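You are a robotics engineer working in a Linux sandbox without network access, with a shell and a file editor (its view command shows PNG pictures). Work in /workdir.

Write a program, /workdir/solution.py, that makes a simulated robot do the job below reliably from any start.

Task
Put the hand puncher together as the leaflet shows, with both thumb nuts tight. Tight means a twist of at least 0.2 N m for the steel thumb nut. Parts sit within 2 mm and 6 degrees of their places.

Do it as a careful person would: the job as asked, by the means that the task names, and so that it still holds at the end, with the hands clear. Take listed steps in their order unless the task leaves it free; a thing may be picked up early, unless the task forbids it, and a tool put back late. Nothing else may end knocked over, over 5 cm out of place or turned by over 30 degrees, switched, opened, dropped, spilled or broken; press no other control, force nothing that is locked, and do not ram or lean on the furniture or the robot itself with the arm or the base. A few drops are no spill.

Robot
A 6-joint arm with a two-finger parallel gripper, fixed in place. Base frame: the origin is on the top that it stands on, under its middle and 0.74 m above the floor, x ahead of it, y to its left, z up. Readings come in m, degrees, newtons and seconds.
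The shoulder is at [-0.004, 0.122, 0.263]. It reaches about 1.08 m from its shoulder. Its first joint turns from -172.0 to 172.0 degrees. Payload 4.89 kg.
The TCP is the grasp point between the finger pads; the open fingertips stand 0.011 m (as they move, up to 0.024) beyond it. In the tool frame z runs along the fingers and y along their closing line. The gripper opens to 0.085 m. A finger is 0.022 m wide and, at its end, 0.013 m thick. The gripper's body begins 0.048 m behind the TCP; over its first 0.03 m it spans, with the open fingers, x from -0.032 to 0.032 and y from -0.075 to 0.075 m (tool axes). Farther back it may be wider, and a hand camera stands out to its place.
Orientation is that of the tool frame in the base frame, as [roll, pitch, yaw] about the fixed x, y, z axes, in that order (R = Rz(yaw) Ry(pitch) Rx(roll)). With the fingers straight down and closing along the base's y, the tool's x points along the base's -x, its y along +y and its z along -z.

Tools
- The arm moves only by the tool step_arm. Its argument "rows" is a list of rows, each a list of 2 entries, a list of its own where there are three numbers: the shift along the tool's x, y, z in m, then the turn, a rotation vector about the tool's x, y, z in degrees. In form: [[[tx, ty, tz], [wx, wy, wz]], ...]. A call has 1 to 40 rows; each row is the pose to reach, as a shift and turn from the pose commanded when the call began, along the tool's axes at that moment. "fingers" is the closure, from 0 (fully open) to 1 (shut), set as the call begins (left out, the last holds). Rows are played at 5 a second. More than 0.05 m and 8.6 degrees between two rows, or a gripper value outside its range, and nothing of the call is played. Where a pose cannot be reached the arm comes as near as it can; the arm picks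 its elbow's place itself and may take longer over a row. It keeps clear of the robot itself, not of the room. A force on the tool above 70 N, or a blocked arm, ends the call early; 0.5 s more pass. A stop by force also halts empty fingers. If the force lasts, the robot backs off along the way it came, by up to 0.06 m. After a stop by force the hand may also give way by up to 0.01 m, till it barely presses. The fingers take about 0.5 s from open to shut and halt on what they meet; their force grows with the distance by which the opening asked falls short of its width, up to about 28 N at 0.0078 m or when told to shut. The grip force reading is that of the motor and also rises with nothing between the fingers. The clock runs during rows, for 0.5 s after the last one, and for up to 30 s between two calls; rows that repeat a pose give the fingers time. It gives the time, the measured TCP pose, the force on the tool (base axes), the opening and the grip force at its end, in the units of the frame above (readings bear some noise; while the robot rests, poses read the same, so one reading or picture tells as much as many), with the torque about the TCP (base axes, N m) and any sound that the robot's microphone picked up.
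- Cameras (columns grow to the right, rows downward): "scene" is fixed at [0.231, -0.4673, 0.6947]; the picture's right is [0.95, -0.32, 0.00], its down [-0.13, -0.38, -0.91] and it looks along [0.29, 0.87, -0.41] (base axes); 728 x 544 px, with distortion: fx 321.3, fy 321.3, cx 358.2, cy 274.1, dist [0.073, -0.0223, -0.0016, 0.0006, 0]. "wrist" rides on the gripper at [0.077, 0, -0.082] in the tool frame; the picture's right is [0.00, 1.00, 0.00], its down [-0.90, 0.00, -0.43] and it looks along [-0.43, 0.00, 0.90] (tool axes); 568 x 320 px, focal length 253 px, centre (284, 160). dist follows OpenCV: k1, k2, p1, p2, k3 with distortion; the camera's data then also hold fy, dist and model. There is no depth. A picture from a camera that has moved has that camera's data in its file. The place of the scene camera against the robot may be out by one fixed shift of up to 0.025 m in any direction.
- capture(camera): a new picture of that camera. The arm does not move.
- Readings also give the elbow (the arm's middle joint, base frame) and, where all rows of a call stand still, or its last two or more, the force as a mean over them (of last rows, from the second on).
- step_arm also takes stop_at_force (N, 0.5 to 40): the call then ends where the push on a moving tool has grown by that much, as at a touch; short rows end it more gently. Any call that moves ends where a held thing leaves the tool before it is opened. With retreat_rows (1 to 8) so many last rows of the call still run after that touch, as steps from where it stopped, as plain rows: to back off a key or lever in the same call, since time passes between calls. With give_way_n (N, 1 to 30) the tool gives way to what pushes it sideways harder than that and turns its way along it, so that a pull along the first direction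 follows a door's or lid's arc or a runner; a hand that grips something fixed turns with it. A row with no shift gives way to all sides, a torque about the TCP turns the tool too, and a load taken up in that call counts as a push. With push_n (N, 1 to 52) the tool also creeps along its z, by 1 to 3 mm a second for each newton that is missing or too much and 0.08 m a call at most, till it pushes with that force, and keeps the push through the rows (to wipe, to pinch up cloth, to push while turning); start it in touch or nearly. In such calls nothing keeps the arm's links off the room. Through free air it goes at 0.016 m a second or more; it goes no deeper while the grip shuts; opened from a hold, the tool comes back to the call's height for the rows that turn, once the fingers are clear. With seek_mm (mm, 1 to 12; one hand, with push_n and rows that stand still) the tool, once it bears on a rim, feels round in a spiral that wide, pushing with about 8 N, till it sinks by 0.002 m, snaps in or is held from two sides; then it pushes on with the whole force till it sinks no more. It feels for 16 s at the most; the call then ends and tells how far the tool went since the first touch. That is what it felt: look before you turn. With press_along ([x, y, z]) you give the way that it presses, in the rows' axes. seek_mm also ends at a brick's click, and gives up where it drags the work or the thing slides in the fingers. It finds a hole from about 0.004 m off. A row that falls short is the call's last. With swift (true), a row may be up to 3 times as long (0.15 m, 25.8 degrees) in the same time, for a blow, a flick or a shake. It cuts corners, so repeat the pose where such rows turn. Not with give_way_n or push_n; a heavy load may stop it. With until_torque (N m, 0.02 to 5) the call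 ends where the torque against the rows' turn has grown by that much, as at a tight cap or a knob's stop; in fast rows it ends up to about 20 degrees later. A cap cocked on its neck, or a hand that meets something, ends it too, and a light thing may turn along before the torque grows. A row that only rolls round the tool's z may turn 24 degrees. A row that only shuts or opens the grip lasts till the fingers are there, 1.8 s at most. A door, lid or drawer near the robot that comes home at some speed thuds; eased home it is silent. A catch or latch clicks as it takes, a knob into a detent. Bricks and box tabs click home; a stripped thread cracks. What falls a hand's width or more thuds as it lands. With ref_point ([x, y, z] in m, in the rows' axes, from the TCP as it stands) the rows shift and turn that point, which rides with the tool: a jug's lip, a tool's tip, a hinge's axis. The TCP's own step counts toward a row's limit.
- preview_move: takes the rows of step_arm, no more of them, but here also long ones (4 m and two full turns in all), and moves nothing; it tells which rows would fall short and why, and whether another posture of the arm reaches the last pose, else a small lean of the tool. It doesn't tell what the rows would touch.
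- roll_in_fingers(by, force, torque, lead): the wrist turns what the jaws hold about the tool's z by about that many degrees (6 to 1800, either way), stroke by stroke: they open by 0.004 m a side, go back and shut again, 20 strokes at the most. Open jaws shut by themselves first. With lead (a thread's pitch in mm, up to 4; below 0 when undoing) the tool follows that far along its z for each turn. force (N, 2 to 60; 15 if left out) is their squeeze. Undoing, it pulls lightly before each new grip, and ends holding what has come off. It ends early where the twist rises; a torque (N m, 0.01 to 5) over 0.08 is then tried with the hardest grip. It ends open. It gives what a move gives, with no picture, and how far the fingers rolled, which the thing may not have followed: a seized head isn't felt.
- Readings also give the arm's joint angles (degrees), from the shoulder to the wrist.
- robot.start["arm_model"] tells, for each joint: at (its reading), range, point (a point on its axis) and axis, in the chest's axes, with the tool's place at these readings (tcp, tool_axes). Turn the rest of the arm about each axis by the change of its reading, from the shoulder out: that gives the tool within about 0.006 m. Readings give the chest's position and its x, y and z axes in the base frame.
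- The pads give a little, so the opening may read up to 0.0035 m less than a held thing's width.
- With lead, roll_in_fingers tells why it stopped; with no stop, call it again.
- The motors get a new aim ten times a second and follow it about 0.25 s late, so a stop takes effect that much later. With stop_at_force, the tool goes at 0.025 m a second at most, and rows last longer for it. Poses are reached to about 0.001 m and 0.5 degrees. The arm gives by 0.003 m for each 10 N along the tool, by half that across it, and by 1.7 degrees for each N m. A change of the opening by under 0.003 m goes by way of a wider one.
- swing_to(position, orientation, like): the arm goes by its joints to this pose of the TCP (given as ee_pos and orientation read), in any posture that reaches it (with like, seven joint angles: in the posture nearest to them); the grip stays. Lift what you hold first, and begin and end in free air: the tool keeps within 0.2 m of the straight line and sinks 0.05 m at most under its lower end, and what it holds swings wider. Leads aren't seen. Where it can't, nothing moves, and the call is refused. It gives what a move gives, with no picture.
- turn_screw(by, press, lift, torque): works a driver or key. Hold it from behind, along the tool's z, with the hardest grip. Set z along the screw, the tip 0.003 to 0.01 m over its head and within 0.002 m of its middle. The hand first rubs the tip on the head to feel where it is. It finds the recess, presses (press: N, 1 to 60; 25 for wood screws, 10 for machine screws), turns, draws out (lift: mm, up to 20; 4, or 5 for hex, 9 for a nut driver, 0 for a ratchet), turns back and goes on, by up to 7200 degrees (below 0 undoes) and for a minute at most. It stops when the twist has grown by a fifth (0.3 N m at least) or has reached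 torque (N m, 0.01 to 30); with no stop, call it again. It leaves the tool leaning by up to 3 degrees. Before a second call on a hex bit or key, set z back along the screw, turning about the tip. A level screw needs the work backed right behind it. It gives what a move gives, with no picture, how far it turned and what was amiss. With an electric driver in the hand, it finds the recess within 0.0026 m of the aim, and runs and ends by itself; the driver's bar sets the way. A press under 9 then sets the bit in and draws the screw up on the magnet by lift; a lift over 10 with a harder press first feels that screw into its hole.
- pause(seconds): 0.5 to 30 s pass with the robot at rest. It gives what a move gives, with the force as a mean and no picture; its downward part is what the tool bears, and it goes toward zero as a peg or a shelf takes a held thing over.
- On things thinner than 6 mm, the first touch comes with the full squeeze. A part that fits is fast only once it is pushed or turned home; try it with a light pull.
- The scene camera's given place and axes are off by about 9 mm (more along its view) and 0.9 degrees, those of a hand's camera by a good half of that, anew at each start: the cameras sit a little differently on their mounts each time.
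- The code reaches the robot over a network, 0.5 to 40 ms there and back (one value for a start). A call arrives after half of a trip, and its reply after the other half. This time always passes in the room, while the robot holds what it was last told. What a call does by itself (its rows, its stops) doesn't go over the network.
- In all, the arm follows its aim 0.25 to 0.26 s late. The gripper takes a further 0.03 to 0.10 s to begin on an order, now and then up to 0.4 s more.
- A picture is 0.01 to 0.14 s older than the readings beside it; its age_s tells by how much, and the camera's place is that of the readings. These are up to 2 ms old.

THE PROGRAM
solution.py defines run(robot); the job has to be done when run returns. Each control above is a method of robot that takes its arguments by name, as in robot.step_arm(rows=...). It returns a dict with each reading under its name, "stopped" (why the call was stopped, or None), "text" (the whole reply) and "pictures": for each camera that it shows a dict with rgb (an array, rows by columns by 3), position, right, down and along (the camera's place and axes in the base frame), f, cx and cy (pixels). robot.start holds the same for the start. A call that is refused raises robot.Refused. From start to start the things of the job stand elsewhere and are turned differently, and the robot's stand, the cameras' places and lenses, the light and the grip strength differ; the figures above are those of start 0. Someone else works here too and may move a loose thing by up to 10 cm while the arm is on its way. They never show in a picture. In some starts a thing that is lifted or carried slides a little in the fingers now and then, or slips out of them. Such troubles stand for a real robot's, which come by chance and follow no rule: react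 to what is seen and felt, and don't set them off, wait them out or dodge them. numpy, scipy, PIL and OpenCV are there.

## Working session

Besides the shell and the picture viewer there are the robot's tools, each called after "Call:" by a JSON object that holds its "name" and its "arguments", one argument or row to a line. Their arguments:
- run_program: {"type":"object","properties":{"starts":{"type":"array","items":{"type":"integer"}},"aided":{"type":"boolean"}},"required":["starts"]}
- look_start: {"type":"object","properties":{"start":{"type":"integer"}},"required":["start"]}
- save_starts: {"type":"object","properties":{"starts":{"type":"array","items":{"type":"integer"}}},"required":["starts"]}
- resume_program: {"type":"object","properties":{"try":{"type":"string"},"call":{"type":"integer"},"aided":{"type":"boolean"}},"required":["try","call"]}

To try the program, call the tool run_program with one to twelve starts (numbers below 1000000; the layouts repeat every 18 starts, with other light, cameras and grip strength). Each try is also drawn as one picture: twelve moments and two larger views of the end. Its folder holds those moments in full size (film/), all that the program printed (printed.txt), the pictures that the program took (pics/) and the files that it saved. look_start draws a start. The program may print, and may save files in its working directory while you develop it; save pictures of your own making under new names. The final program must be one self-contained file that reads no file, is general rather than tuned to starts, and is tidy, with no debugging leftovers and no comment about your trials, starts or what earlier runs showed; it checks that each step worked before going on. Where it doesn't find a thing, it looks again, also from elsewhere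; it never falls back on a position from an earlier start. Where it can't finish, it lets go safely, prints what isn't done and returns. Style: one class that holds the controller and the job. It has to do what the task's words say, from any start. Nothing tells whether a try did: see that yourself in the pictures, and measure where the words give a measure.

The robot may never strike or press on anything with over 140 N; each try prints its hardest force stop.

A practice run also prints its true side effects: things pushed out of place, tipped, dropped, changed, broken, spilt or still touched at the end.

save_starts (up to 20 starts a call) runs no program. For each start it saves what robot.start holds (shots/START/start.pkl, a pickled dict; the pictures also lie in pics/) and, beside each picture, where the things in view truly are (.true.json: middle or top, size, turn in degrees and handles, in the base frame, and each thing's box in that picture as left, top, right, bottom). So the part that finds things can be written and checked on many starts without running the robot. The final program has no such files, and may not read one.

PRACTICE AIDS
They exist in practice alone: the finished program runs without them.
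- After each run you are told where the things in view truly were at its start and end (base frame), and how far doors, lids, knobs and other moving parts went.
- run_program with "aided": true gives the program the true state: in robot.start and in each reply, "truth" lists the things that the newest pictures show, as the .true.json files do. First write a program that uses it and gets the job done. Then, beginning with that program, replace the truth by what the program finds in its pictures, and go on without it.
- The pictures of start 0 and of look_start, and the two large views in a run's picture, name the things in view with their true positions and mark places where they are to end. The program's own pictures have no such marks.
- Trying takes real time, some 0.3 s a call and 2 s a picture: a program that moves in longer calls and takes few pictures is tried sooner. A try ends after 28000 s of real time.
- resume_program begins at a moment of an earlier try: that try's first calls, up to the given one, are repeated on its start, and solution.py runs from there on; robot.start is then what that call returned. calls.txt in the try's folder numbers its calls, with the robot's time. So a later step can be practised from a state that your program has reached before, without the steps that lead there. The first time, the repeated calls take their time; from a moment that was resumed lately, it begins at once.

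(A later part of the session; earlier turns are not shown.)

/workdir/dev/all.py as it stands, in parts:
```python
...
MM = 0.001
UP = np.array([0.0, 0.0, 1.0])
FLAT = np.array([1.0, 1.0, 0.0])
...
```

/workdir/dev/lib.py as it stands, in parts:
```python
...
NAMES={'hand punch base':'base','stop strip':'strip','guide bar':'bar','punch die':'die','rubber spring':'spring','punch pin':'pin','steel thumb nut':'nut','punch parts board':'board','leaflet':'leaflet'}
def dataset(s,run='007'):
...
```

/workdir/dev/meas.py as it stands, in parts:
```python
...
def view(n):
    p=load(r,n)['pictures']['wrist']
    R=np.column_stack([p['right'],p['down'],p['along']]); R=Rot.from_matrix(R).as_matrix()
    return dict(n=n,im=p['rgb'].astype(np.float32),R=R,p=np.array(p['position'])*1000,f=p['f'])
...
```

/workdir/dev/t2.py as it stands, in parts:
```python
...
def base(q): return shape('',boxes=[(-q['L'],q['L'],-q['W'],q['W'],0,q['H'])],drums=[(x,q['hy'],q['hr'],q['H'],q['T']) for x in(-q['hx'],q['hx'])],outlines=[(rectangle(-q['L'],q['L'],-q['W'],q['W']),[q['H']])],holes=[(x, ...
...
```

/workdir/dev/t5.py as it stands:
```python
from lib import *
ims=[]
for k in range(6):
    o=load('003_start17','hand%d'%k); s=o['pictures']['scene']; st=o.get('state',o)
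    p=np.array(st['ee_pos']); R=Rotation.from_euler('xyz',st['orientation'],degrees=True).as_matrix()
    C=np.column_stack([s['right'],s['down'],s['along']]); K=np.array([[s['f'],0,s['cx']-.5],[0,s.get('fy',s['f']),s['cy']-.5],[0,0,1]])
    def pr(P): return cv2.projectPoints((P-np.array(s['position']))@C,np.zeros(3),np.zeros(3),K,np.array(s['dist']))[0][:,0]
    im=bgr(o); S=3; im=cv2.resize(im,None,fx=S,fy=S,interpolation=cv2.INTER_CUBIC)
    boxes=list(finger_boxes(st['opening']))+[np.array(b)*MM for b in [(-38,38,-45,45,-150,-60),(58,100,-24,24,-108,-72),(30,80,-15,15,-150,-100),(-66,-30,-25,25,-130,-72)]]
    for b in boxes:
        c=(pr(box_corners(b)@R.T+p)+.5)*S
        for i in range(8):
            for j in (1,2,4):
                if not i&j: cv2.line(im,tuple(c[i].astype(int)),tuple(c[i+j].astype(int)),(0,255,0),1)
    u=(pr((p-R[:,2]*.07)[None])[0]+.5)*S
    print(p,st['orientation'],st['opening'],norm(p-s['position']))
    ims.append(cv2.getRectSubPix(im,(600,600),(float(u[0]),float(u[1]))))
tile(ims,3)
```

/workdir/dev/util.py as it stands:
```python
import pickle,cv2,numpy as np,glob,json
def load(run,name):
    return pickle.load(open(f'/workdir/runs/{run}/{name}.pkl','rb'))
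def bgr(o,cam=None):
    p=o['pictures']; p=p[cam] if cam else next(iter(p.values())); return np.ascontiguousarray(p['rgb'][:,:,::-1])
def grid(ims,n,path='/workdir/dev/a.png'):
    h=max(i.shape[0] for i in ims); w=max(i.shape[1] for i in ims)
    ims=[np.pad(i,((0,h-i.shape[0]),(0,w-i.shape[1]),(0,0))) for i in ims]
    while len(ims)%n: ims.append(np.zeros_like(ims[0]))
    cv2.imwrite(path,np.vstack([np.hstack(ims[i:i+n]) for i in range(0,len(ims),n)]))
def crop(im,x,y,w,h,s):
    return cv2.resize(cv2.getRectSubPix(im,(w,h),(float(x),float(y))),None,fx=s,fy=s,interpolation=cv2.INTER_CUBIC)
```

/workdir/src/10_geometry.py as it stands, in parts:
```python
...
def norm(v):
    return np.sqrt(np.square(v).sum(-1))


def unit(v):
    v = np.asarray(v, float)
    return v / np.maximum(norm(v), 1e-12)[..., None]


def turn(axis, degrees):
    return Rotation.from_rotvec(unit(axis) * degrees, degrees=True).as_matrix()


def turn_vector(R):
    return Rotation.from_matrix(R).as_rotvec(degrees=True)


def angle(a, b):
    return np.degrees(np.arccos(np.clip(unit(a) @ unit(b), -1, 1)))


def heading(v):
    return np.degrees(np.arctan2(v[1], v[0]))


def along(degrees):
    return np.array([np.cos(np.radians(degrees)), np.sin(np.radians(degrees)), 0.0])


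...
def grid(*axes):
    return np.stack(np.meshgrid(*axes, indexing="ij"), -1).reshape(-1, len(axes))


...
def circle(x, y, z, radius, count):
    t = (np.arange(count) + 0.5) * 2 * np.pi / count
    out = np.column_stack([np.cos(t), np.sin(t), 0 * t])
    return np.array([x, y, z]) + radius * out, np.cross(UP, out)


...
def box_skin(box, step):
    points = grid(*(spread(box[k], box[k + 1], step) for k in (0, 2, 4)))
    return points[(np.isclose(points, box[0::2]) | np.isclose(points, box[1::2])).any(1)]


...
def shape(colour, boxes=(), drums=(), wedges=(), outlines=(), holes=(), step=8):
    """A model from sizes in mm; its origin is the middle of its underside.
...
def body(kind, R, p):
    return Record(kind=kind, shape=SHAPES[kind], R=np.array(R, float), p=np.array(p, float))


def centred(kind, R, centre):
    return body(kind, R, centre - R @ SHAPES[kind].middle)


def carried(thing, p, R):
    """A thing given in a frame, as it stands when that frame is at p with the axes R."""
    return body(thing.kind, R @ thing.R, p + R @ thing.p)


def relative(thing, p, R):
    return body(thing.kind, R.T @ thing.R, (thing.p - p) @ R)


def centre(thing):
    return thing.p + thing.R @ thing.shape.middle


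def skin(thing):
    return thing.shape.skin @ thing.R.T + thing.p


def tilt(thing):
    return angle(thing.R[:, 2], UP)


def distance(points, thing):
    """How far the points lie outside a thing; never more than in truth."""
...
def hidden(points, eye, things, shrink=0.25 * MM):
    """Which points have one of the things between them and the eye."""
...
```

View /workdir/dev/a.png

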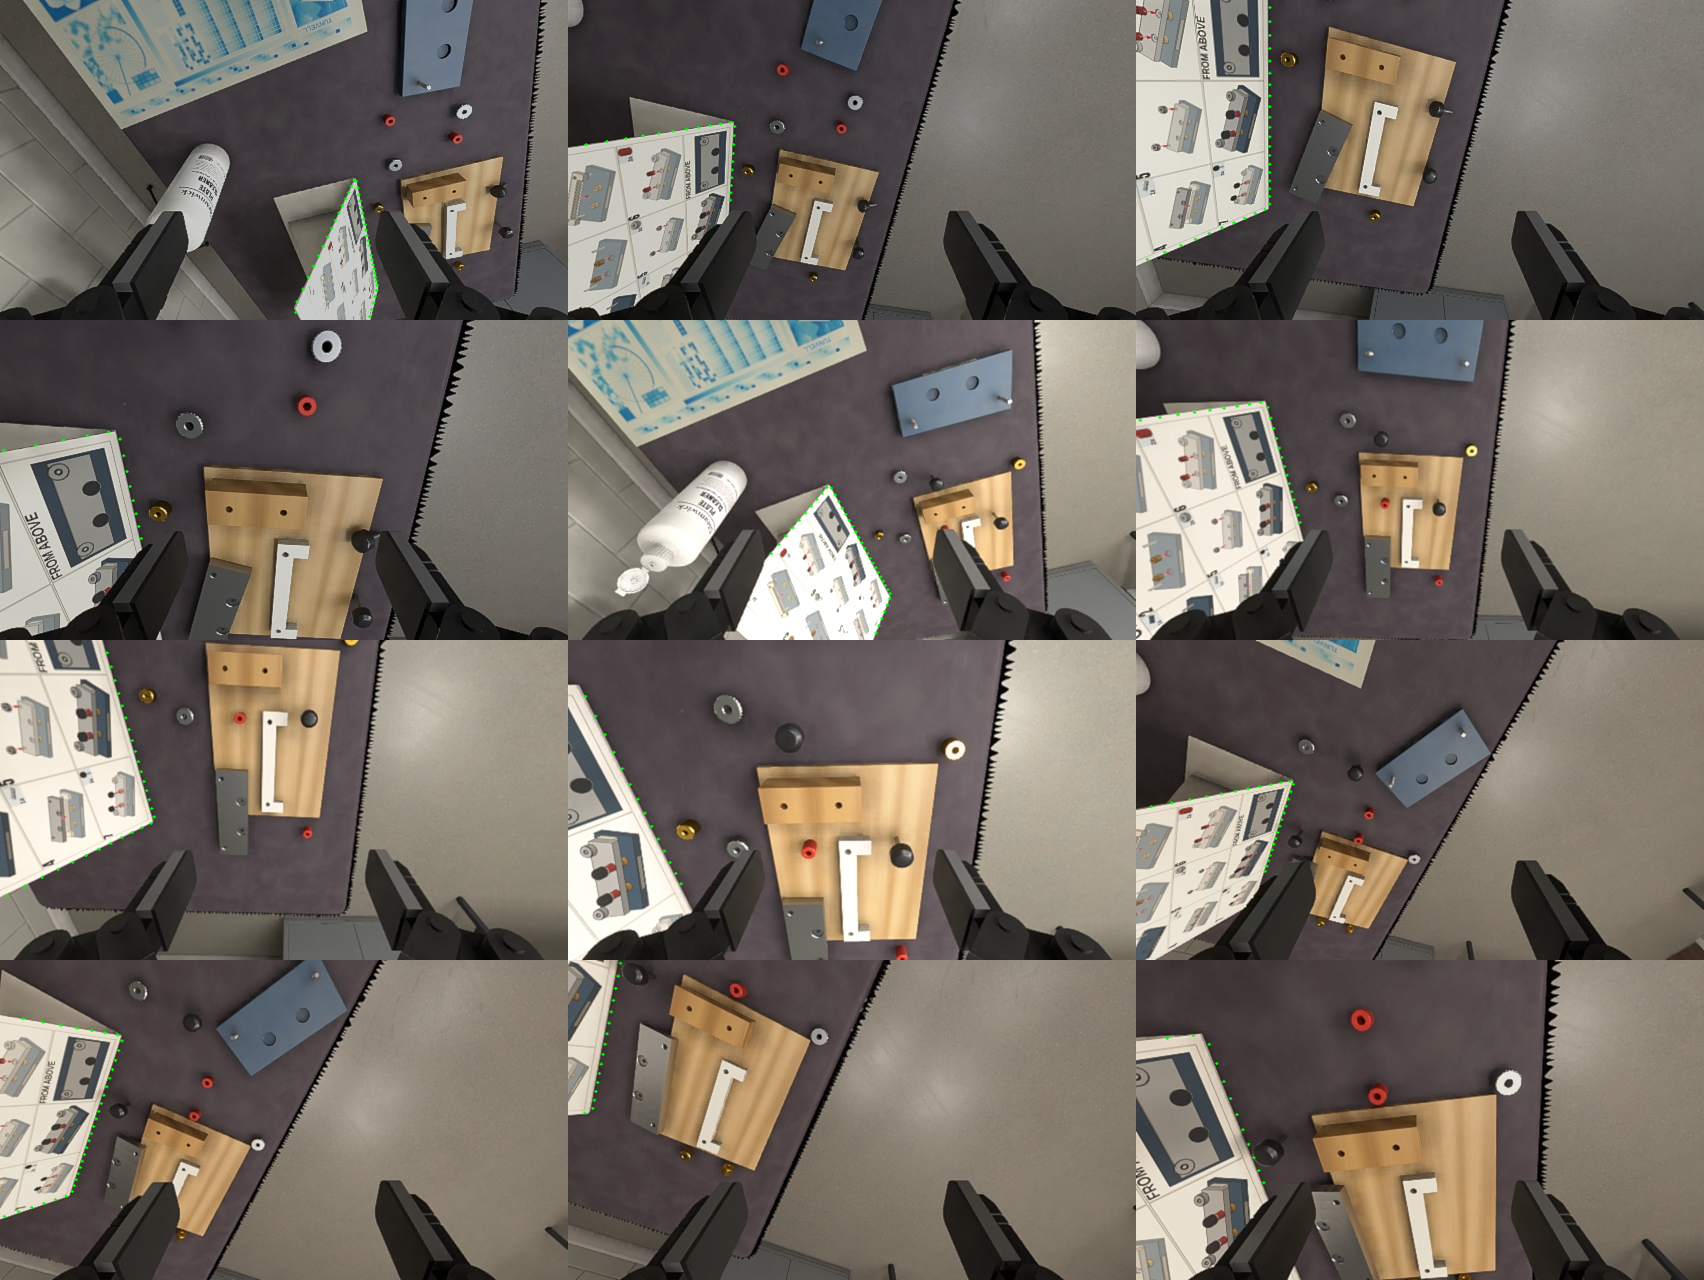

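```bash
cd /workdir/runs/003_start17 && grep -n "hand" solution.py; head -30 calls.txt | cut -c1-200; head -20 printed.txt | cut -c1-200
```

```text
41:        a.go([0.5,0.40,0.30],down(y),hold=2); err('y'); a.snap('hand%d'%k,'scene')
42:    a.go([0.5,0.40,0.30],down(-10),hold=4,fingers=0.75); a.snap('hand5','scene'); print(a.last['opening'])
1 4.1 s step_arm
2 5.1 s pause
3 6.2 s pause
4 7.2 s pause
5 11.4 s step_arm
6 11.5 s capture
7 13.6 s step_arm
8 13.6 s capture
9 15.8 s step_arm
10 15.8 s capture
11 17.9 s step_arm
12 17.9 s capture
13 20.1 s step_arm
14 20.1 s capture
15 23.9 s step_arm
16 23.9 s capture
17 25.8 s step_arm
18 25.8 s capture
19 27.6 s step_arm
20 29.3 s step_arm
21 29.3 s capture
22 31.0 s step_arm
23 32.7 s step_arm
24 34.4 s step_arm
25 34.5 s capture
26 36.2 s step_arm
27 37.9 s step_arm
28 39.8 s step_arm
29 39.8 s capture
30 41.4 s step_arm
a 4.1 [ 1.4 -1.1  0.7] [0. 0. 0.]
p 5.1 [ 1.5 -1.2  0.7] [-0.1  0.   0. ]
p 6.2 [ 1.5 -1.2  0.7] [-0.1  0.   0. ]
p 7.2 [ 1.5 -1.2  0.8] [-0.1  0.   0. ]
y 11.4 [-0.5  0.9  0.7] [-0.0639  0.2143  0.0998]
y 13.6 [-0.1  0.   0.1] [-0.1393  0.0247 -0.1001]
y 15.8 [ 0.3  0.7 -0.5] [-0.0985  0.0175 -0.2   ]
y 17.9 [-0.9  0.9 -0.2] [0.  0.  0.2]
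y 20.1 [-0.3  0.4  0.7] [-0.  -0.  -0.1]
0.0213
0 0.0853 0.1
0.2 0.0686 0.1
0.4 0.0511 0.0
0.5 0.0422 0.0
0.6 0.0345 0.1
0.7 0.0249 0.0
0.8 0.0172 0.0
0.9 0.0083 0.1
1.0 0.0001 31.1
base0 45.9 [ 0.8435 -0.0808  0.6257] [0.0302 0.2752 0.001 ]
```

```bash
cd /workdir/runs/003_start17 && grep -n -A2 "def down" solution.py; sed -n 38,42p solution.py
```

```text
6:def down(yaw):
7-    # yaw: heading of the picture's down direction (tool -x), degrees
8-    return Rot.from_euler('xyz',[180,0,180+yaw],degrees=True).as_matrix()
    for k in range(3):
        a.last=robot.pause(seconds=0.5); err('p')
    for k,y in enumerate((-100,-55,-10,35,80)):
        a.go([0.5,0.40,0.30],down(y),hold=2); err('y'); a.snap('hand%d'%k,'scene')
    a.go([0.5,0.40,0.30],down(-10),hold=4,fingers=0.75); a.snap('hand5','scene'); print(a.last['opening'])
```

```bash
cd /workdir/dev && sed -i "s/; st=o.get('state',o)/; st=dict(ee_pos=[.5,.4,.3],orientation=[180,0,180+(-100,-55,-10,35,80,-10)[k]],opening=.085 if k<5 else .0213)/; s/S=3;/S=5;/; s/(600,600)/(560,560)/" t5.py && python t5.py
```

```text
[0.5 0.4 0.3] [180, 0, 80] 0.085 0.33236813926728903
[0.5 0.4 0.3] [180, 0, 125] 0.085 0.33236813926728903
[0.5 0.4 0.3] [180, 0, 170] 0.085 0.33236813926728903
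[0.5 0.4 0.3] [180, 0, 215] 0.085 0.33236813926728903
[0.5 0.4 0.3] [180, 0, 260] 0.085 0.33236813926728903
[0.5 0.4 0.3] [180, 0, 170] 0.0213 0.33236813926728903
```

View /workdir/dev/a.png

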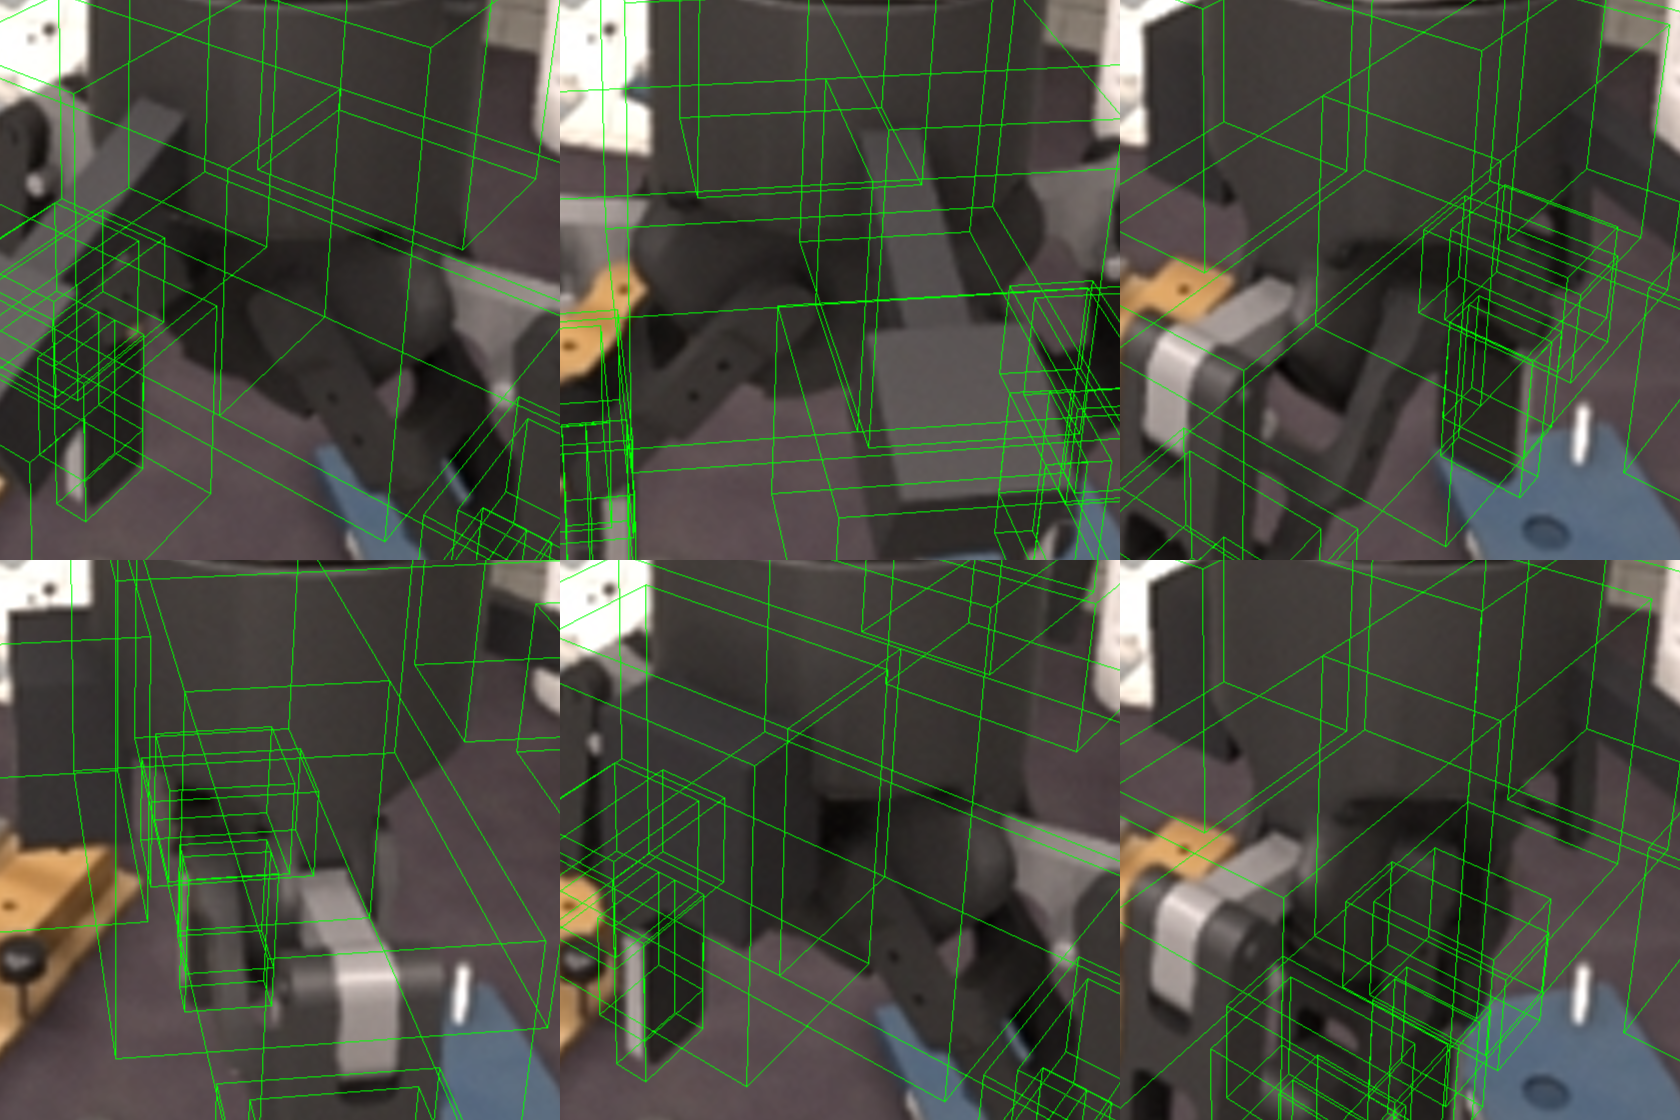

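```bash
cd /workdir/dev && sed -i "s/S=5;/S=2;/; s/list(finger_boxes(st\['opening'\]))+/[finger_boxes(st['opening'])[i] for i in (0,5)]+/; s/(-38,38,-45,45,-150,-60),//; s/(560,560)/(500,460)/" t5.py && python t5.py >/dev/null
```

```text
(no output)
```

View /workdir/dev/a.png

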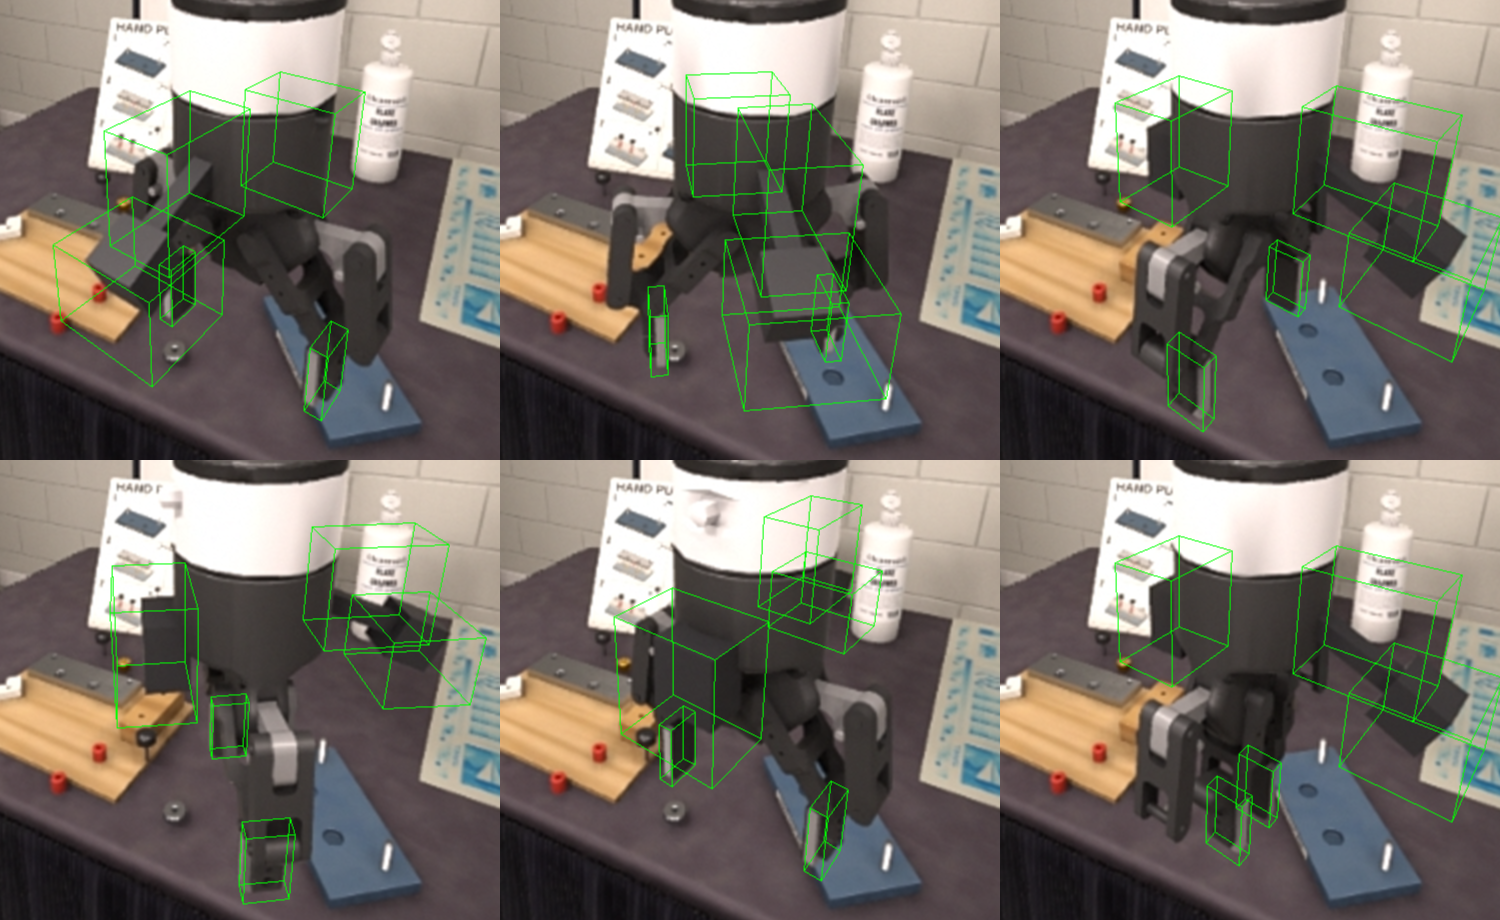

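```bash
cd /workdir && cat > src/20_arm.py <<'E'


# ---------------------------------------------------------------- arm and hand

SHOULDER = np.array([0.06, 0.0, 0.263])
UPPER_ARM, FOREARM, SIDE_STEP, WRIST_STEP, HAND_LENGTH = 0.425, 0.392, 0.134, 0.1, 0.242
SHORTEST_SPAN, LONGEST_SPAN = 0.2, 0.806
ROLL_LIMIT = 168
FULL_OPENING = 0.0855
PAD_HALF_WIDTH = 0.011
CAMERA_PLACE = np.array([0.077, 0.0, -0.082])
HAND_BOXES = np.array([(-38, 38, -42, 42, -150, -60), (64, 98, -17, 17, -110, -78), (-58, -30, -20, 20, -122, -78)]) * MM


def tool_axes(facing, lean=0.0):
    """Fingers down, the camera looking toward `facing`; a positive lean swings the fingers that way."""
    return turn(UP, facing) @ turn([0, 1, 0], 180 - lean)


def wrist_frame(p, z):
    wrist = p - HAND_LENGTH * z
    reach = (wrist - SHOULDER) * FLAT
    left = along(90 + heading(reach) - np.degrees(np.arcsin(min(SIDE_STEP / norm(reach), 1))))
    return wrist, left, unit(np.cross(z, left))


def posture(p, R):
    """Where the arm's joints lie for a tool pose, the angle of the last one, and whether the arm can do it."""
    wrist, left, link = wrist_frame(p, R[:, 2])
    knuckle = wrist - WRIST_STEP * link - SIDE_STEP * left
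    span = norm(knuckle - SHOULDER)
    way = (knuckle - SHOULDER) / span
    part = min((UPPER_ARM ** 2 - FOREARM ** 2 + span ** 2) / (2 * span), UPPER_ARM)
    elbow = SHOULDER + part * way + np.sqrt(UPPER_ARM ** 2 - part ** 2) * np.cross(way, left)
    roll = np.degrees(np.arctan2(link @ R[:, 1], -link @ R[:, 0]))
    return Record(joints=[wrist, wrist - WRIST_STEP * link, knuckle, elbow], roll=roll, span=span,
                  possible=SHORTEST_SPAN < span < LONGEST_SPAN and abs(roll) < ROLL_LIMIT)


def rolled(p, z, roll):
    """The tool's axes at p, given its z and the angle of the last joint."""
    x = turn(z, roll) @ -wrist_frame(p, z)[2]
    return np.column_stack([x, np.cross(z, x), z])


def between(start, end, step=0.04):
    """Poses along a straight line, eased at both ends; the last joint never passes its stop."""
    (p0, R0), (p1, R1) = start, end
    roll0, roll1 = posture(*start).roll, posture(*end).roll
    count = int(np.ceil(max(norm(p1 - p0) / step, norm(turn_vector(R0.T @ R1)) / 7, abs(roll1 - roll0) / 9, 1)))
    while True:
        shares = np.cumsum([1, 2] + [3] * (count - 1) + [2, 1]) / (3 * count + 3)
        poses = [start]
        for t in shares:
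            p = p0 + t * (p1 - p0)
            poses.append((p, rolled(p, unit(R0[:, 2] + t * (R1 - R0)[:, 2]), roll0 + t * (roll1 - roll0))))
        if all(norm(turn_vector(a[1].T @ b[1])) < 7.8 for a, b in zip(poses, poses[1:])):
            return poses[1:]
        count += 1 + count // 8


def finger_depth(opening):
    """How far the fingertips stand beyond the TCP."""
    return 0.0243 - 0.055 * (1 - np.sqrt(1 - ((opening / 2 - 0.005) / 0.05715) ** 2))


def finger_boxes(opening):
    """The pads, the links and the knuckles of both fingers as boxes in the tool frame."""
    y, z = opening / 2, finger_depth(opening)
    one = np.array([(-0.011, 0.011, y, y + 0.013, z - 0.040, z),
                    (-0.014, 0.014, y + 0.005, y + 0.031, z - 0.062, z - 0.036),
                    (-0.020, 0.020, y + 0.001, y + 0.020, z - 0.062, z - 0.040),
                    (-0.020, 0.020, 0.0, max(y + 0.033, 0.066), -0.105, z - 0.060)])
    return np.stack([one, one[:, [0, 1, 3, 2, 4, 5]] * [1, 1, -1, -1, 1, 1]], 1).reshape(-1, 6)


@lru_cache(maxsize=None)
def hand_points(opening_mm):
    """Points all over the hand in the tool frame, and the room that each of them needs."""
    boxes = finger_boxes(opening_mm * MM)
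    groups = [(boxes[:2], 5, 0), (boxes[2:6], 11, 2), (boxes[6:], 16, 4), (HAND_BOXES, 18, 5)]
    skins = [(box_skin(box, step * MM), room * MM) for group, step, room in groups for box in group]
    return np.vstack([s for s, _ in skins]), np.concatenate([np.full(len(s), room) for s, room in skins])


def clearance(pose, opening, things, held=None):
    """The least gap from hand, arm and held part to the table and the things; -1 if out of reach."""
    p, R = pose
    arm = posture(p, R)
    if not arm.possible:
        return -1.0
    points, room = hand_points(round(opening / MM))
    if held:
        points, room = np.vstack([points, skin(held)]), np.r_[room, np.zeros(len(held.shape.skin))]
    flange = np.linspace(p - 0.15 * R[:, 2], arm.joints[0], 3)
    links = np.vstack([np.linspace(a, b, 7) for a, b in zip(arm.joints, arm.joints[1:])])
    points = np.vstack([points @ R.T + p, flange, links])
    room = np.r_[room, np.full(len(flange), 0.05), np.full(len(links), 0.07)]
    least = (points[:, 2] - room).min()
    for thing in things:
        near = norm(points - centre(thing)) - room < norm(thing.shape.size) / 2 + least
        if near.any():
            least = min(least, (distance(points[near], thing) - room[near]).min())
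    return least


def shifted(pose, shift):
    return pose[0] + shift, pose[1]


def route(start, end, opening, things, held):
    """The lowest clear way up, across and down, as a list of legs; None if there is none."""
    for lift in (0, 0.015, 0.03, 0.05, 0.075, 0.1, 0.15, 0.2, 0.28):
        top = max(start[0][2], end[0][2]) + lift
        first, last = (shifted(pose, (top - pose[0][2]) * UP) for pose in (start, end))
        for a, b in ([(start, end)] if lift == 0 else []) + [(first, last)]:
            across = between(a, b, 0.015)[1:]
            if any(clearance(pose, opening, things, held) < 0.012 for pose in across[::-1]):
                continue
            ends = [pose for low, high in ((start, a), (end, b)) for pose in between(low, high, 0.01)[2:]]
            if all(clearance(pose, opening, things) > 0 for pose in ends):
                return [(a, 0.02), (b, 0.03 if held else 0.04), (end, 0.02)]
    return None
E
cat > src/40_planning.py <<'E'


# ---------------------------------------------------------------- grasps and viewpoints

def slot(kind, x, y, z, depth):
    """A part's place in the base's frame, and how far it travels down into it (mm)."""
    place = body(kind, np.eye(3), np.array([x, y, z]) * MM)
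    place.depth = depth * MM
    return place


def grip(width, y, z0, z1, lowest, offsets=(0,)):
    """Where the pads take a part (mm): on a line from z0 to z1, with their tips no lower than `lowest`."""
    line = np.linspace([0, y, z0], [0, y, z1], 12)
    return Record(width=width * MM, line=line * MM, lowest=lowest * MM, offsets=np.array(offsets) * MM)


SLOTS = ([slot("die", x, -15, 12.2, 5) for x in (-34, 34)]
         + [slot("strip", 0, 12.5, 17.2, 37), slot("bar", 0, 3.6, 30.2, 24)]
         + [slot("nut", x, 22, 44.2, 10) for x in (-78, 78)]
         + [slot("spring", x, -15, 40.2, 4) for x in (-34, 34)]
         + [slot("pin", x, -15, 28.7, 31.5) for x in (-34, 34)])
GRIPS = {"die": grip(22, 0, 1, 16, 6.5), "spring": grip(19, 0, 1, 19, 6), "nut": grip(26.5, 0, 1, 14, 2.5),
         "pin": grip(27.5, 0, 32, 44, 28), "bar": grip(58.2, 0, 1, 13, 2.5, (0, -8, 8)),
         "strip": grip(22, 9.55, 1, 12, 2.5, (0, -15, 15, -30, 30))}
APPROACH = 0.03
RELEASE_GAP = 0.008


def flipped(part):
    return centred(part.kind, part.R @ turn([0, 1, 0], 180), centre(part))


def grasp_axes(part):
    """Tool orientations that close across the part with the fingers about level."""
    axis = part.R[:, 2]
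    if part.shape.round:
        level = unit(np.cross(UP, axis)) if tilt(part) > 1 else np.array([1.0, 0, 0])
        closings = [turn(axis, a) @ level for a in range(0, 360, 15)]
    else:
        closings = [part.R[:, 1], -part.R[:, 1]]
    for y in closings:
        for slant in range(-130, 131, 5):
            z = turn(y, slant) @ -axis
            if abs(y[2]) < 0.4 and z[2] < -0.48:
                yield np.column_stack([np.cross(y, z), y, z])


def pad_place(part, R, offset, lowest, floor):
    """The fingertips' place that covers most of the grip line and stays high enough, and the share covered."""
    line = (GRIPS[part.kind].line + [offset, 0, 0]) @ part.R.T + part.p
    shifts = grid(np.arange(-8, 9), [0], np.arange(-4, 14, 0.5)) * MM
    tips = line.mean(0) + shifts @ R.T
    high = (((tips - part.p) @ part.R[:, 2] - PAD_HALF_WIDTH * abs(R[:, 0] @ part.R[:, 2]) >= lowest)
            & (tips[:, 2] - PAD_HALF_WIDTH * abs(R[2, 0]) >= floor))
    local = (line - tips[:, None]) @ R
    inside = np.minimum(PAD_HALF_WIDTH - 1.5 * MM - abs(local[..., 0]), -local[..., 2])
    cover = high * np.clip(inside / (4 * MM) + 0.5, 0, 1).mean(1)
    best = np.argmax(cover - 3 * norm(shifts))
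    return tips[best], cover[best]


def grasps(part, lowest, steepest):
    """Ways to take a part with the tool at most `steepest` degrees off its axis, each with a cost."""
    spec = GRIPS[part.kind]
    floor = skin(part)[:, 2].min() + 1.5 * MM
    reversible = part.kind != "pin" and tilt(part) > 70
    for variant in [part, flipped(part)][:1 + reversible]:
        for R in grasp_axes(variant):
            slant = angle(R[:, 2], -variant.R[:, 2])
            if slant > steepest or not any(posture(centre(part) * k, R).possible for k in (0.93, 1)):
                continue
            for offset in spec.offsets:
                seen = []
                for rise in np.array([0, 3, 6, 10, 15]) * MM:
                    tips, cover = pad_place(variant, R, offset, lowest, floor + rise)
                    if cover > 0.33 and not any(norm(tips - other) < 1e-6 for other in seen):
                        seen.append(tips)
                        cost = (0.025 * slant + 0.008 * angle(R[:, 2], -UP) + 3 * abs(R[2, 1]) + 3 * (1 - cover)
                                + 0.6 * abs(offset) / max(spec.offsets.max(), MM))
                        pose = tips - finger_depth(spec.width) * R[:, 2], R
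                        yield Record(part=variant, pose=pose, cost=cost)


def tightness(pose, opening, things):
    """A cost for coming close to things beside the hand."""
    return 200 * max(0, 0.007 - clearance(shifted(pose, 0.006 * UP), opening, things))


def roll_cost(start, end):
    return 0.002 * abs(posture(*end).roll - posture(*start).roll)


def holding(held, goal):
    """The tool pose that puts the held part on the goal."""
    R = goal.R @ held.R.T
    return goal.p - R @ held.p, R


def cheapest(options, surcharge):
    """The option with the least cost plus surcharge; a surcharge of None rules an option out."""
    best, least = None, np.inf
    for option in sorted(options, key=lambda o: o.cost):
        if option.cost >= least:
            break
        extra = surcharge(option)
        if extra is not None and option.cost + extra < least:
            best, least = option, option.cost + extra
    return best


def plan_release(held, goals, start, things):
    """The best of the goals for the held part, with the tool's pose there; round parts may turn on the spot."""
    opening = GRIPS[held.kind].width + RELEASE_GAP
    options = []
    for goal in goals:
        for yaw in range(0, 360, 20) if held.shape.round and tilt(goal) < 1 else [0]:
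            turned = body(goal.kind, turn(UP, yaw) @ goal.R, goal.p)
            pose = holding(held, turned)
            arm = posture(*pose)
            if arm.possible and abs(arm.roll) < ROLL_LIMIT - 4:
                options.append(Record(goal=turned, pose=pose, cost=getattr(goal, "cost", 0) + roll_cost(start, pose)))

    def surcharge(option):
        if min(clearance(shifted(option.pose, rise * UP), opening, things) for rise in (0, 0.05)) > 0.3 * MM:
            return tightness(option.pose, opening, things)
    return cheapest(options, surcharge)


def plan_grasp(options, goals, start, things):
    """The best of the grasps that can be reached, and from which the part can be put on one of the goals."""
    def surcharge(option):
        pose, width = option.pose, GRIPS[option.part.kind].width
        if clearance(pose, width, things) < 0.5 * MM:
            return None
        steps = [shifted(pose, -back * pose[1][:, 2]) for back in np.linspace(0, APPROACH, 4)]
        for gap, price in ((0.014, 0), (0.008, 0.4)):
            option.opening = width + gap
            if all(clearance(step, option.opening, things + [option.part]) > 0.5 * MM for step in steps):
                option.release = plan_release(relative(option.part, *pose), goals, pose, things)
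                if not option.release:
                    return None
                return price + tightness(pose, option.opening, things) + 10 * max(0, posture(*pose).span - 0.785)

    options = [o for o in options if posture(*o.pose).possible and abs(posture(*o.pose).roll) < ROLL_LIMIT - 3]
    for option in options:
        option.cost += roll_cost(start, option.pose)
    return cheapest(options, surcharge)


def plan_view(target, reach, start, things, earlier=(), facing=None):
    """A tool pose from which the camera sees the target, from another side than in the earlier views."""
    rays = [unit([-0.3, side, 1]) for side in (0, -0.45, 0.45)] + [unit([-0.8, 0, 1])]
    facings = [facing] if facing is not None else heading(-start[1][:, 0] * FLAT) + np.arange(0, 360, 30)
    options = []
    for way in facings:
        for lean in (0, -15, 15, -30, 30, -45):
            R = tool_axes(way, lean)
            for ray in rays:
                for longer in (1, 1.25, 1.6):
                    eye = target - R @ ray * reach * longer
                    pose = eye - R @ CAMERA_PLACE, R
                    alike = sum(max(0, 42 - angle(eye - target, view.p - target)) for view in earlier)
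                    cost = (0.004 * norm(turn_vector(start[1].T @ R)) + 0.004 * abs(lean) + norm(pose[0] - start[0])
                            + 2 * (longer - 1) + 0.04 * alike + 0.03 * max(0, angle(eye - target, UP) - 30))
                    options.append(Record(pose=pose, eye=eye, cost=cost))
    ring = circle(*target, 0.012, 8)[0]
    blockers = [thing for thing in things if distance(target, thing) > 0.004]

    def surcharge(option):
        if clearance(option.pose, FULL_OPENING, things) > 0.016:
            return roll_cost(start, option.pose) + 3 * hidden(ring, option.eye, blockers).mean()
    best = cheapest(options, surcharge)
    return best and best.pose
E
cat > dev/t6.py <<'E'
from lib import *
import time,json
def layout(s):
    T={}
    for f in glob.glob(f'/workdir/shots/{s}/**/*.true.json',recursive=True):
        j=json.load(open(f)); j=j['things'] if isinstance(j,dict) else j
        for t in j:
            if t['name'] in NAMES: T[(NAMES[t['name']],tuple(np.round(t['centre'],2)))]=t
    return [centred(k[0],turn(UP,t['yaw']),np.array(t['centre'])) for k,t in T.items()]
for s in (0,3,4,10):
    V,B=dataset(s); base=[b for b in B if b.kind=='base'][0]; start=(np.array([.6,0,.15]),tool_axes(0))
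    fitted=[]
    for sl in SLOTS:
        part=[b for b in B if b.kind==sl.kind][0]; B=[b for b in B if b is not part]
        goal=carried(sl,base.p,base.R); t=time.time()
        vp=plan_view(centre(part),.16,start,B+[part]+fitted); t1=time.time()
        g=plan_grasp(grasps(part,GRIPS[part.kind].lowest,1 if part.kind=='nut' else 40),[goal],start,B+fitted); t2=time.time()
        if g:
            r=route(g.pose,shifted(g.release.pose,UP*(sl.depth+.008)),GRIPS[part.kind].width,B+fitted,relative(g.part,*g.pose))
            print(s,sl.kind,'r%.2f'%norm(part.p[:2]),'lean %.0f roll %.0f -> %.0f cost %.2f open %.0f'%(angle(g.pose[1][:,2],-UP),posture(*g.pose).roll,posture(*g.release.pose).roll,g.cost,g.opening*1000),relative(g.part,*g.pose).p*1000,r and '%.3f'%r[0][0][0][2],'t %.1f %.1f %.1f'%(t1-t,t2-t1,time.time()-t2))
        else: print(s,sl.kind,'none r%.2f'%norm(part.p[:2]),part.tilt,'t %.1f'%(t2-t1))
        fitted.append(goal)
E
cd dev && python t6.py
```

```text
0 die r0.80 lean 5 roll -14 -> -11 cost 1.39 open 36 [-6.741  0.    30.964] 0.107 t 0.8 6.1 0.3
0 die r1.10 lean 35 roll -15 -> 70 cost 2.66 open 36 [12.875 -0.    30.959] 0.088 t 0.5 1.5 0.4
0 strip r0.94 lean 0 roll 1 -> -1 cost 0.65 open 36 [-0.     9.55  26.996] 0.104 t 0.5 0.8 0.4
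0 bar r0.97 lean 0 roll 10 -> 2 cost 0.64 open 72 [ 0.    -0.    22.171] None t 0.4 0.6 2.1
0 nut r0.69 lean 0 roll -13 -> -20 cost 0.44 open 40 [ 0.    -0.    26.224] 0.104 t 0.3 0.5 0.2
0 nut r0.63 lean 0 roll -15 -> -18 cost 0.44 open 40 [-0.    -0.    26.224] 0.104 t 0.4 0.6 0.3
0 spring r0.58 lean 0 roll -15 -> -5 cost 0.89 open 33 [-0.     0.    30.129] 0.113 t 0.6 7.0 0.2
0 spring r0.68 lean 0 roll -17 -> -26 cost 0.90 open 33 [ 0.     0.    30.129] 0.113 t 0.4 5.4 0.3
0 pin r0.98 lean 5 roll -10 -> -19 cost 0.17 open 42 [ 3.312 -0.    53.507] 0.137 t 0.6 4.8 0.3
0 pin r0.86 lean 0 roll -10 -> -13 cost 0.01 open 42 [ 0.    -0.    53.652] 0.152 t 0.7 6.6 0.6
3 die r0.93 lean 0 roll -20 -> -12 cost 1.14 open 36 [ 0.     0.    30.496] 0.106 t 0.7 5.2 0.5
3 die none r1.11 0 t 2.0
3 strip r0.93 lean 0 roll -8 -> -40 cost 0.64 open 36 [-0.     9.55  26.996] 0.104 t 0.5 1.0 0.5
3 bar r0.97 lean 0 roll -9 -> -38 cost 0.60 open 72 [-0.    -0.    22.171] 0.100 t 0.4 0.6 0.5
3 nut r0.64 lean 0 roll -14 -> -6 cost 0.44 open 40 [ 0.    -0.    26.224] 0.104 t 0.8 1.0 0.2
3 nut none r0.78 0 t 3.3
3 spring r0.75 lean 0 roll 59 -> 53 cost 1.04 open 33 [ 0.     0.    30.129] 0.098 t 0.4 7.0 0.4
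3 spring r0.65 lean 0 roll -16 -> -23 cost 0.90 open 33 [-0.    -0.    30.129] 0.113 t 0.7 5.6 0.2
3 pin r0.91 lean 0 roll -15 -> -11 cost 0.00 open 42 [ 0.     0.    53.652] 0.137 t 0.4 4.5 0.3
3 pin r0.64 lean 0 roll -8 -> -5 cost 0.01 open 42 [-0.    -0.    53.652] 0.137 t 0.6 5.1 0.3
4 die r0.79 lean 0 roll -12 -> -20 cost 1.14 open 36 [ 0.     0.    30.496] 0.086 t 0.5 5.9 0.5
4 die r0.69 lean 0 roll 14 -> 13 cost 1.19 open 36 [ 0.     0.    30.496] 0.071 t 0.6 6.2 0.2
4 strip r0.88 lean 0 roll -8 -> -102 cost 0.64 open 36 [-0.     9.55  26.996] 0.104 t 0.9 1.9 0.3
4 bar r0.99 lean 5 roll -11 -> -104 cost 0.76 open 72 [ 6.61  -0.    22.144] 0.100 t 0.5 0.5 0.3
4 nut r0.81 lean 0 roll -22 -> -22 cost 0.45 open 40 [ 0.     0.    26.224] 0.104 t 0.5 1.1 0.3
4 nut r0.63 lean 0 roll -40 -> -41 cost 0.49 open 40 [ 0.     0.    26.224] 0.104 t 0.5 1.1 0.2
4 spring r0.80 lean 0 roll -15 -> -14 cost 0.89 open 33 [ 0.     0.    30.129] 0.098 t 0.4 7.4 0.3
4 spring r1.03 lean 15 roll -19 -> -29 cost 1.52 open 33 [ 9.588 -0.    30.788] 0.115 t 0.4 4.1 0.5
4 pin r0.79 lean 0 roll -21 -> -23 cost 0.01 open 42 [-0.    -0.    53.652] 0.137 t 0.5 4.8 0.5
4 pin r0.65 lean 0 roll -18 -> -14 cost 0.01 open 42 [ 0.     0.    53.652] 0.137 t 1.0 5.8 0.3
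10 die r0.85 lean 0 roll -36 -> -43 cost 1.27 open 36 [ 0.     0.    30.996] 0.106 t 1.0 7.5 0.5
10 die r0.80 lean 0 roll -19 -> -39 cost 1.14 open 36 [ 0.     0.    30.496] 0.106 t 0.5 6.7 0.4
10 strip r0.91 lean 0 roll -11 -> -49 cost 0.63 open 36 [-0.     9.55  26.996] 0.104 t 0.9 1.2 0.3
10 bar r0.93 lean 0 roll -7 -> 133 cost 1.06 open 72 [ 0.     0.    24.171] 0.102 t 0.4 0.8 0.5
10 nut none r1.08 0 t 0.3
10 nut r0.60 lean 0 roll -20 -> -13 cost 0.45 open 40 [ 0.     0.    26.224] 0.104 t 0.5 0.7 0.3
10 spring r0.96 lean 5 roll -21 -> -14 cost 1.15 open 33 [ 6.872  0.    30.591] 0.114 t 0.6 5.6 0.5
10 spring r0.98 lean 10 roll -11 -> -3 cost 1.36 open 33 [ 6.736 -0.    30.977] 0.114 t 0.6 4.4 0.4
10 pin r0.80 lean 0 roll -8 -> -6 cost 0.01 open 42 [-0.     0.    53.652] 0.137 t 0.4 5.6 0.3
10 pin r0.91 lean 0 roll -18 -> -18 cost 0.01 open 42 [ 0.     0.    53.652] 0.152 t 0.4 4.3 0.4
```

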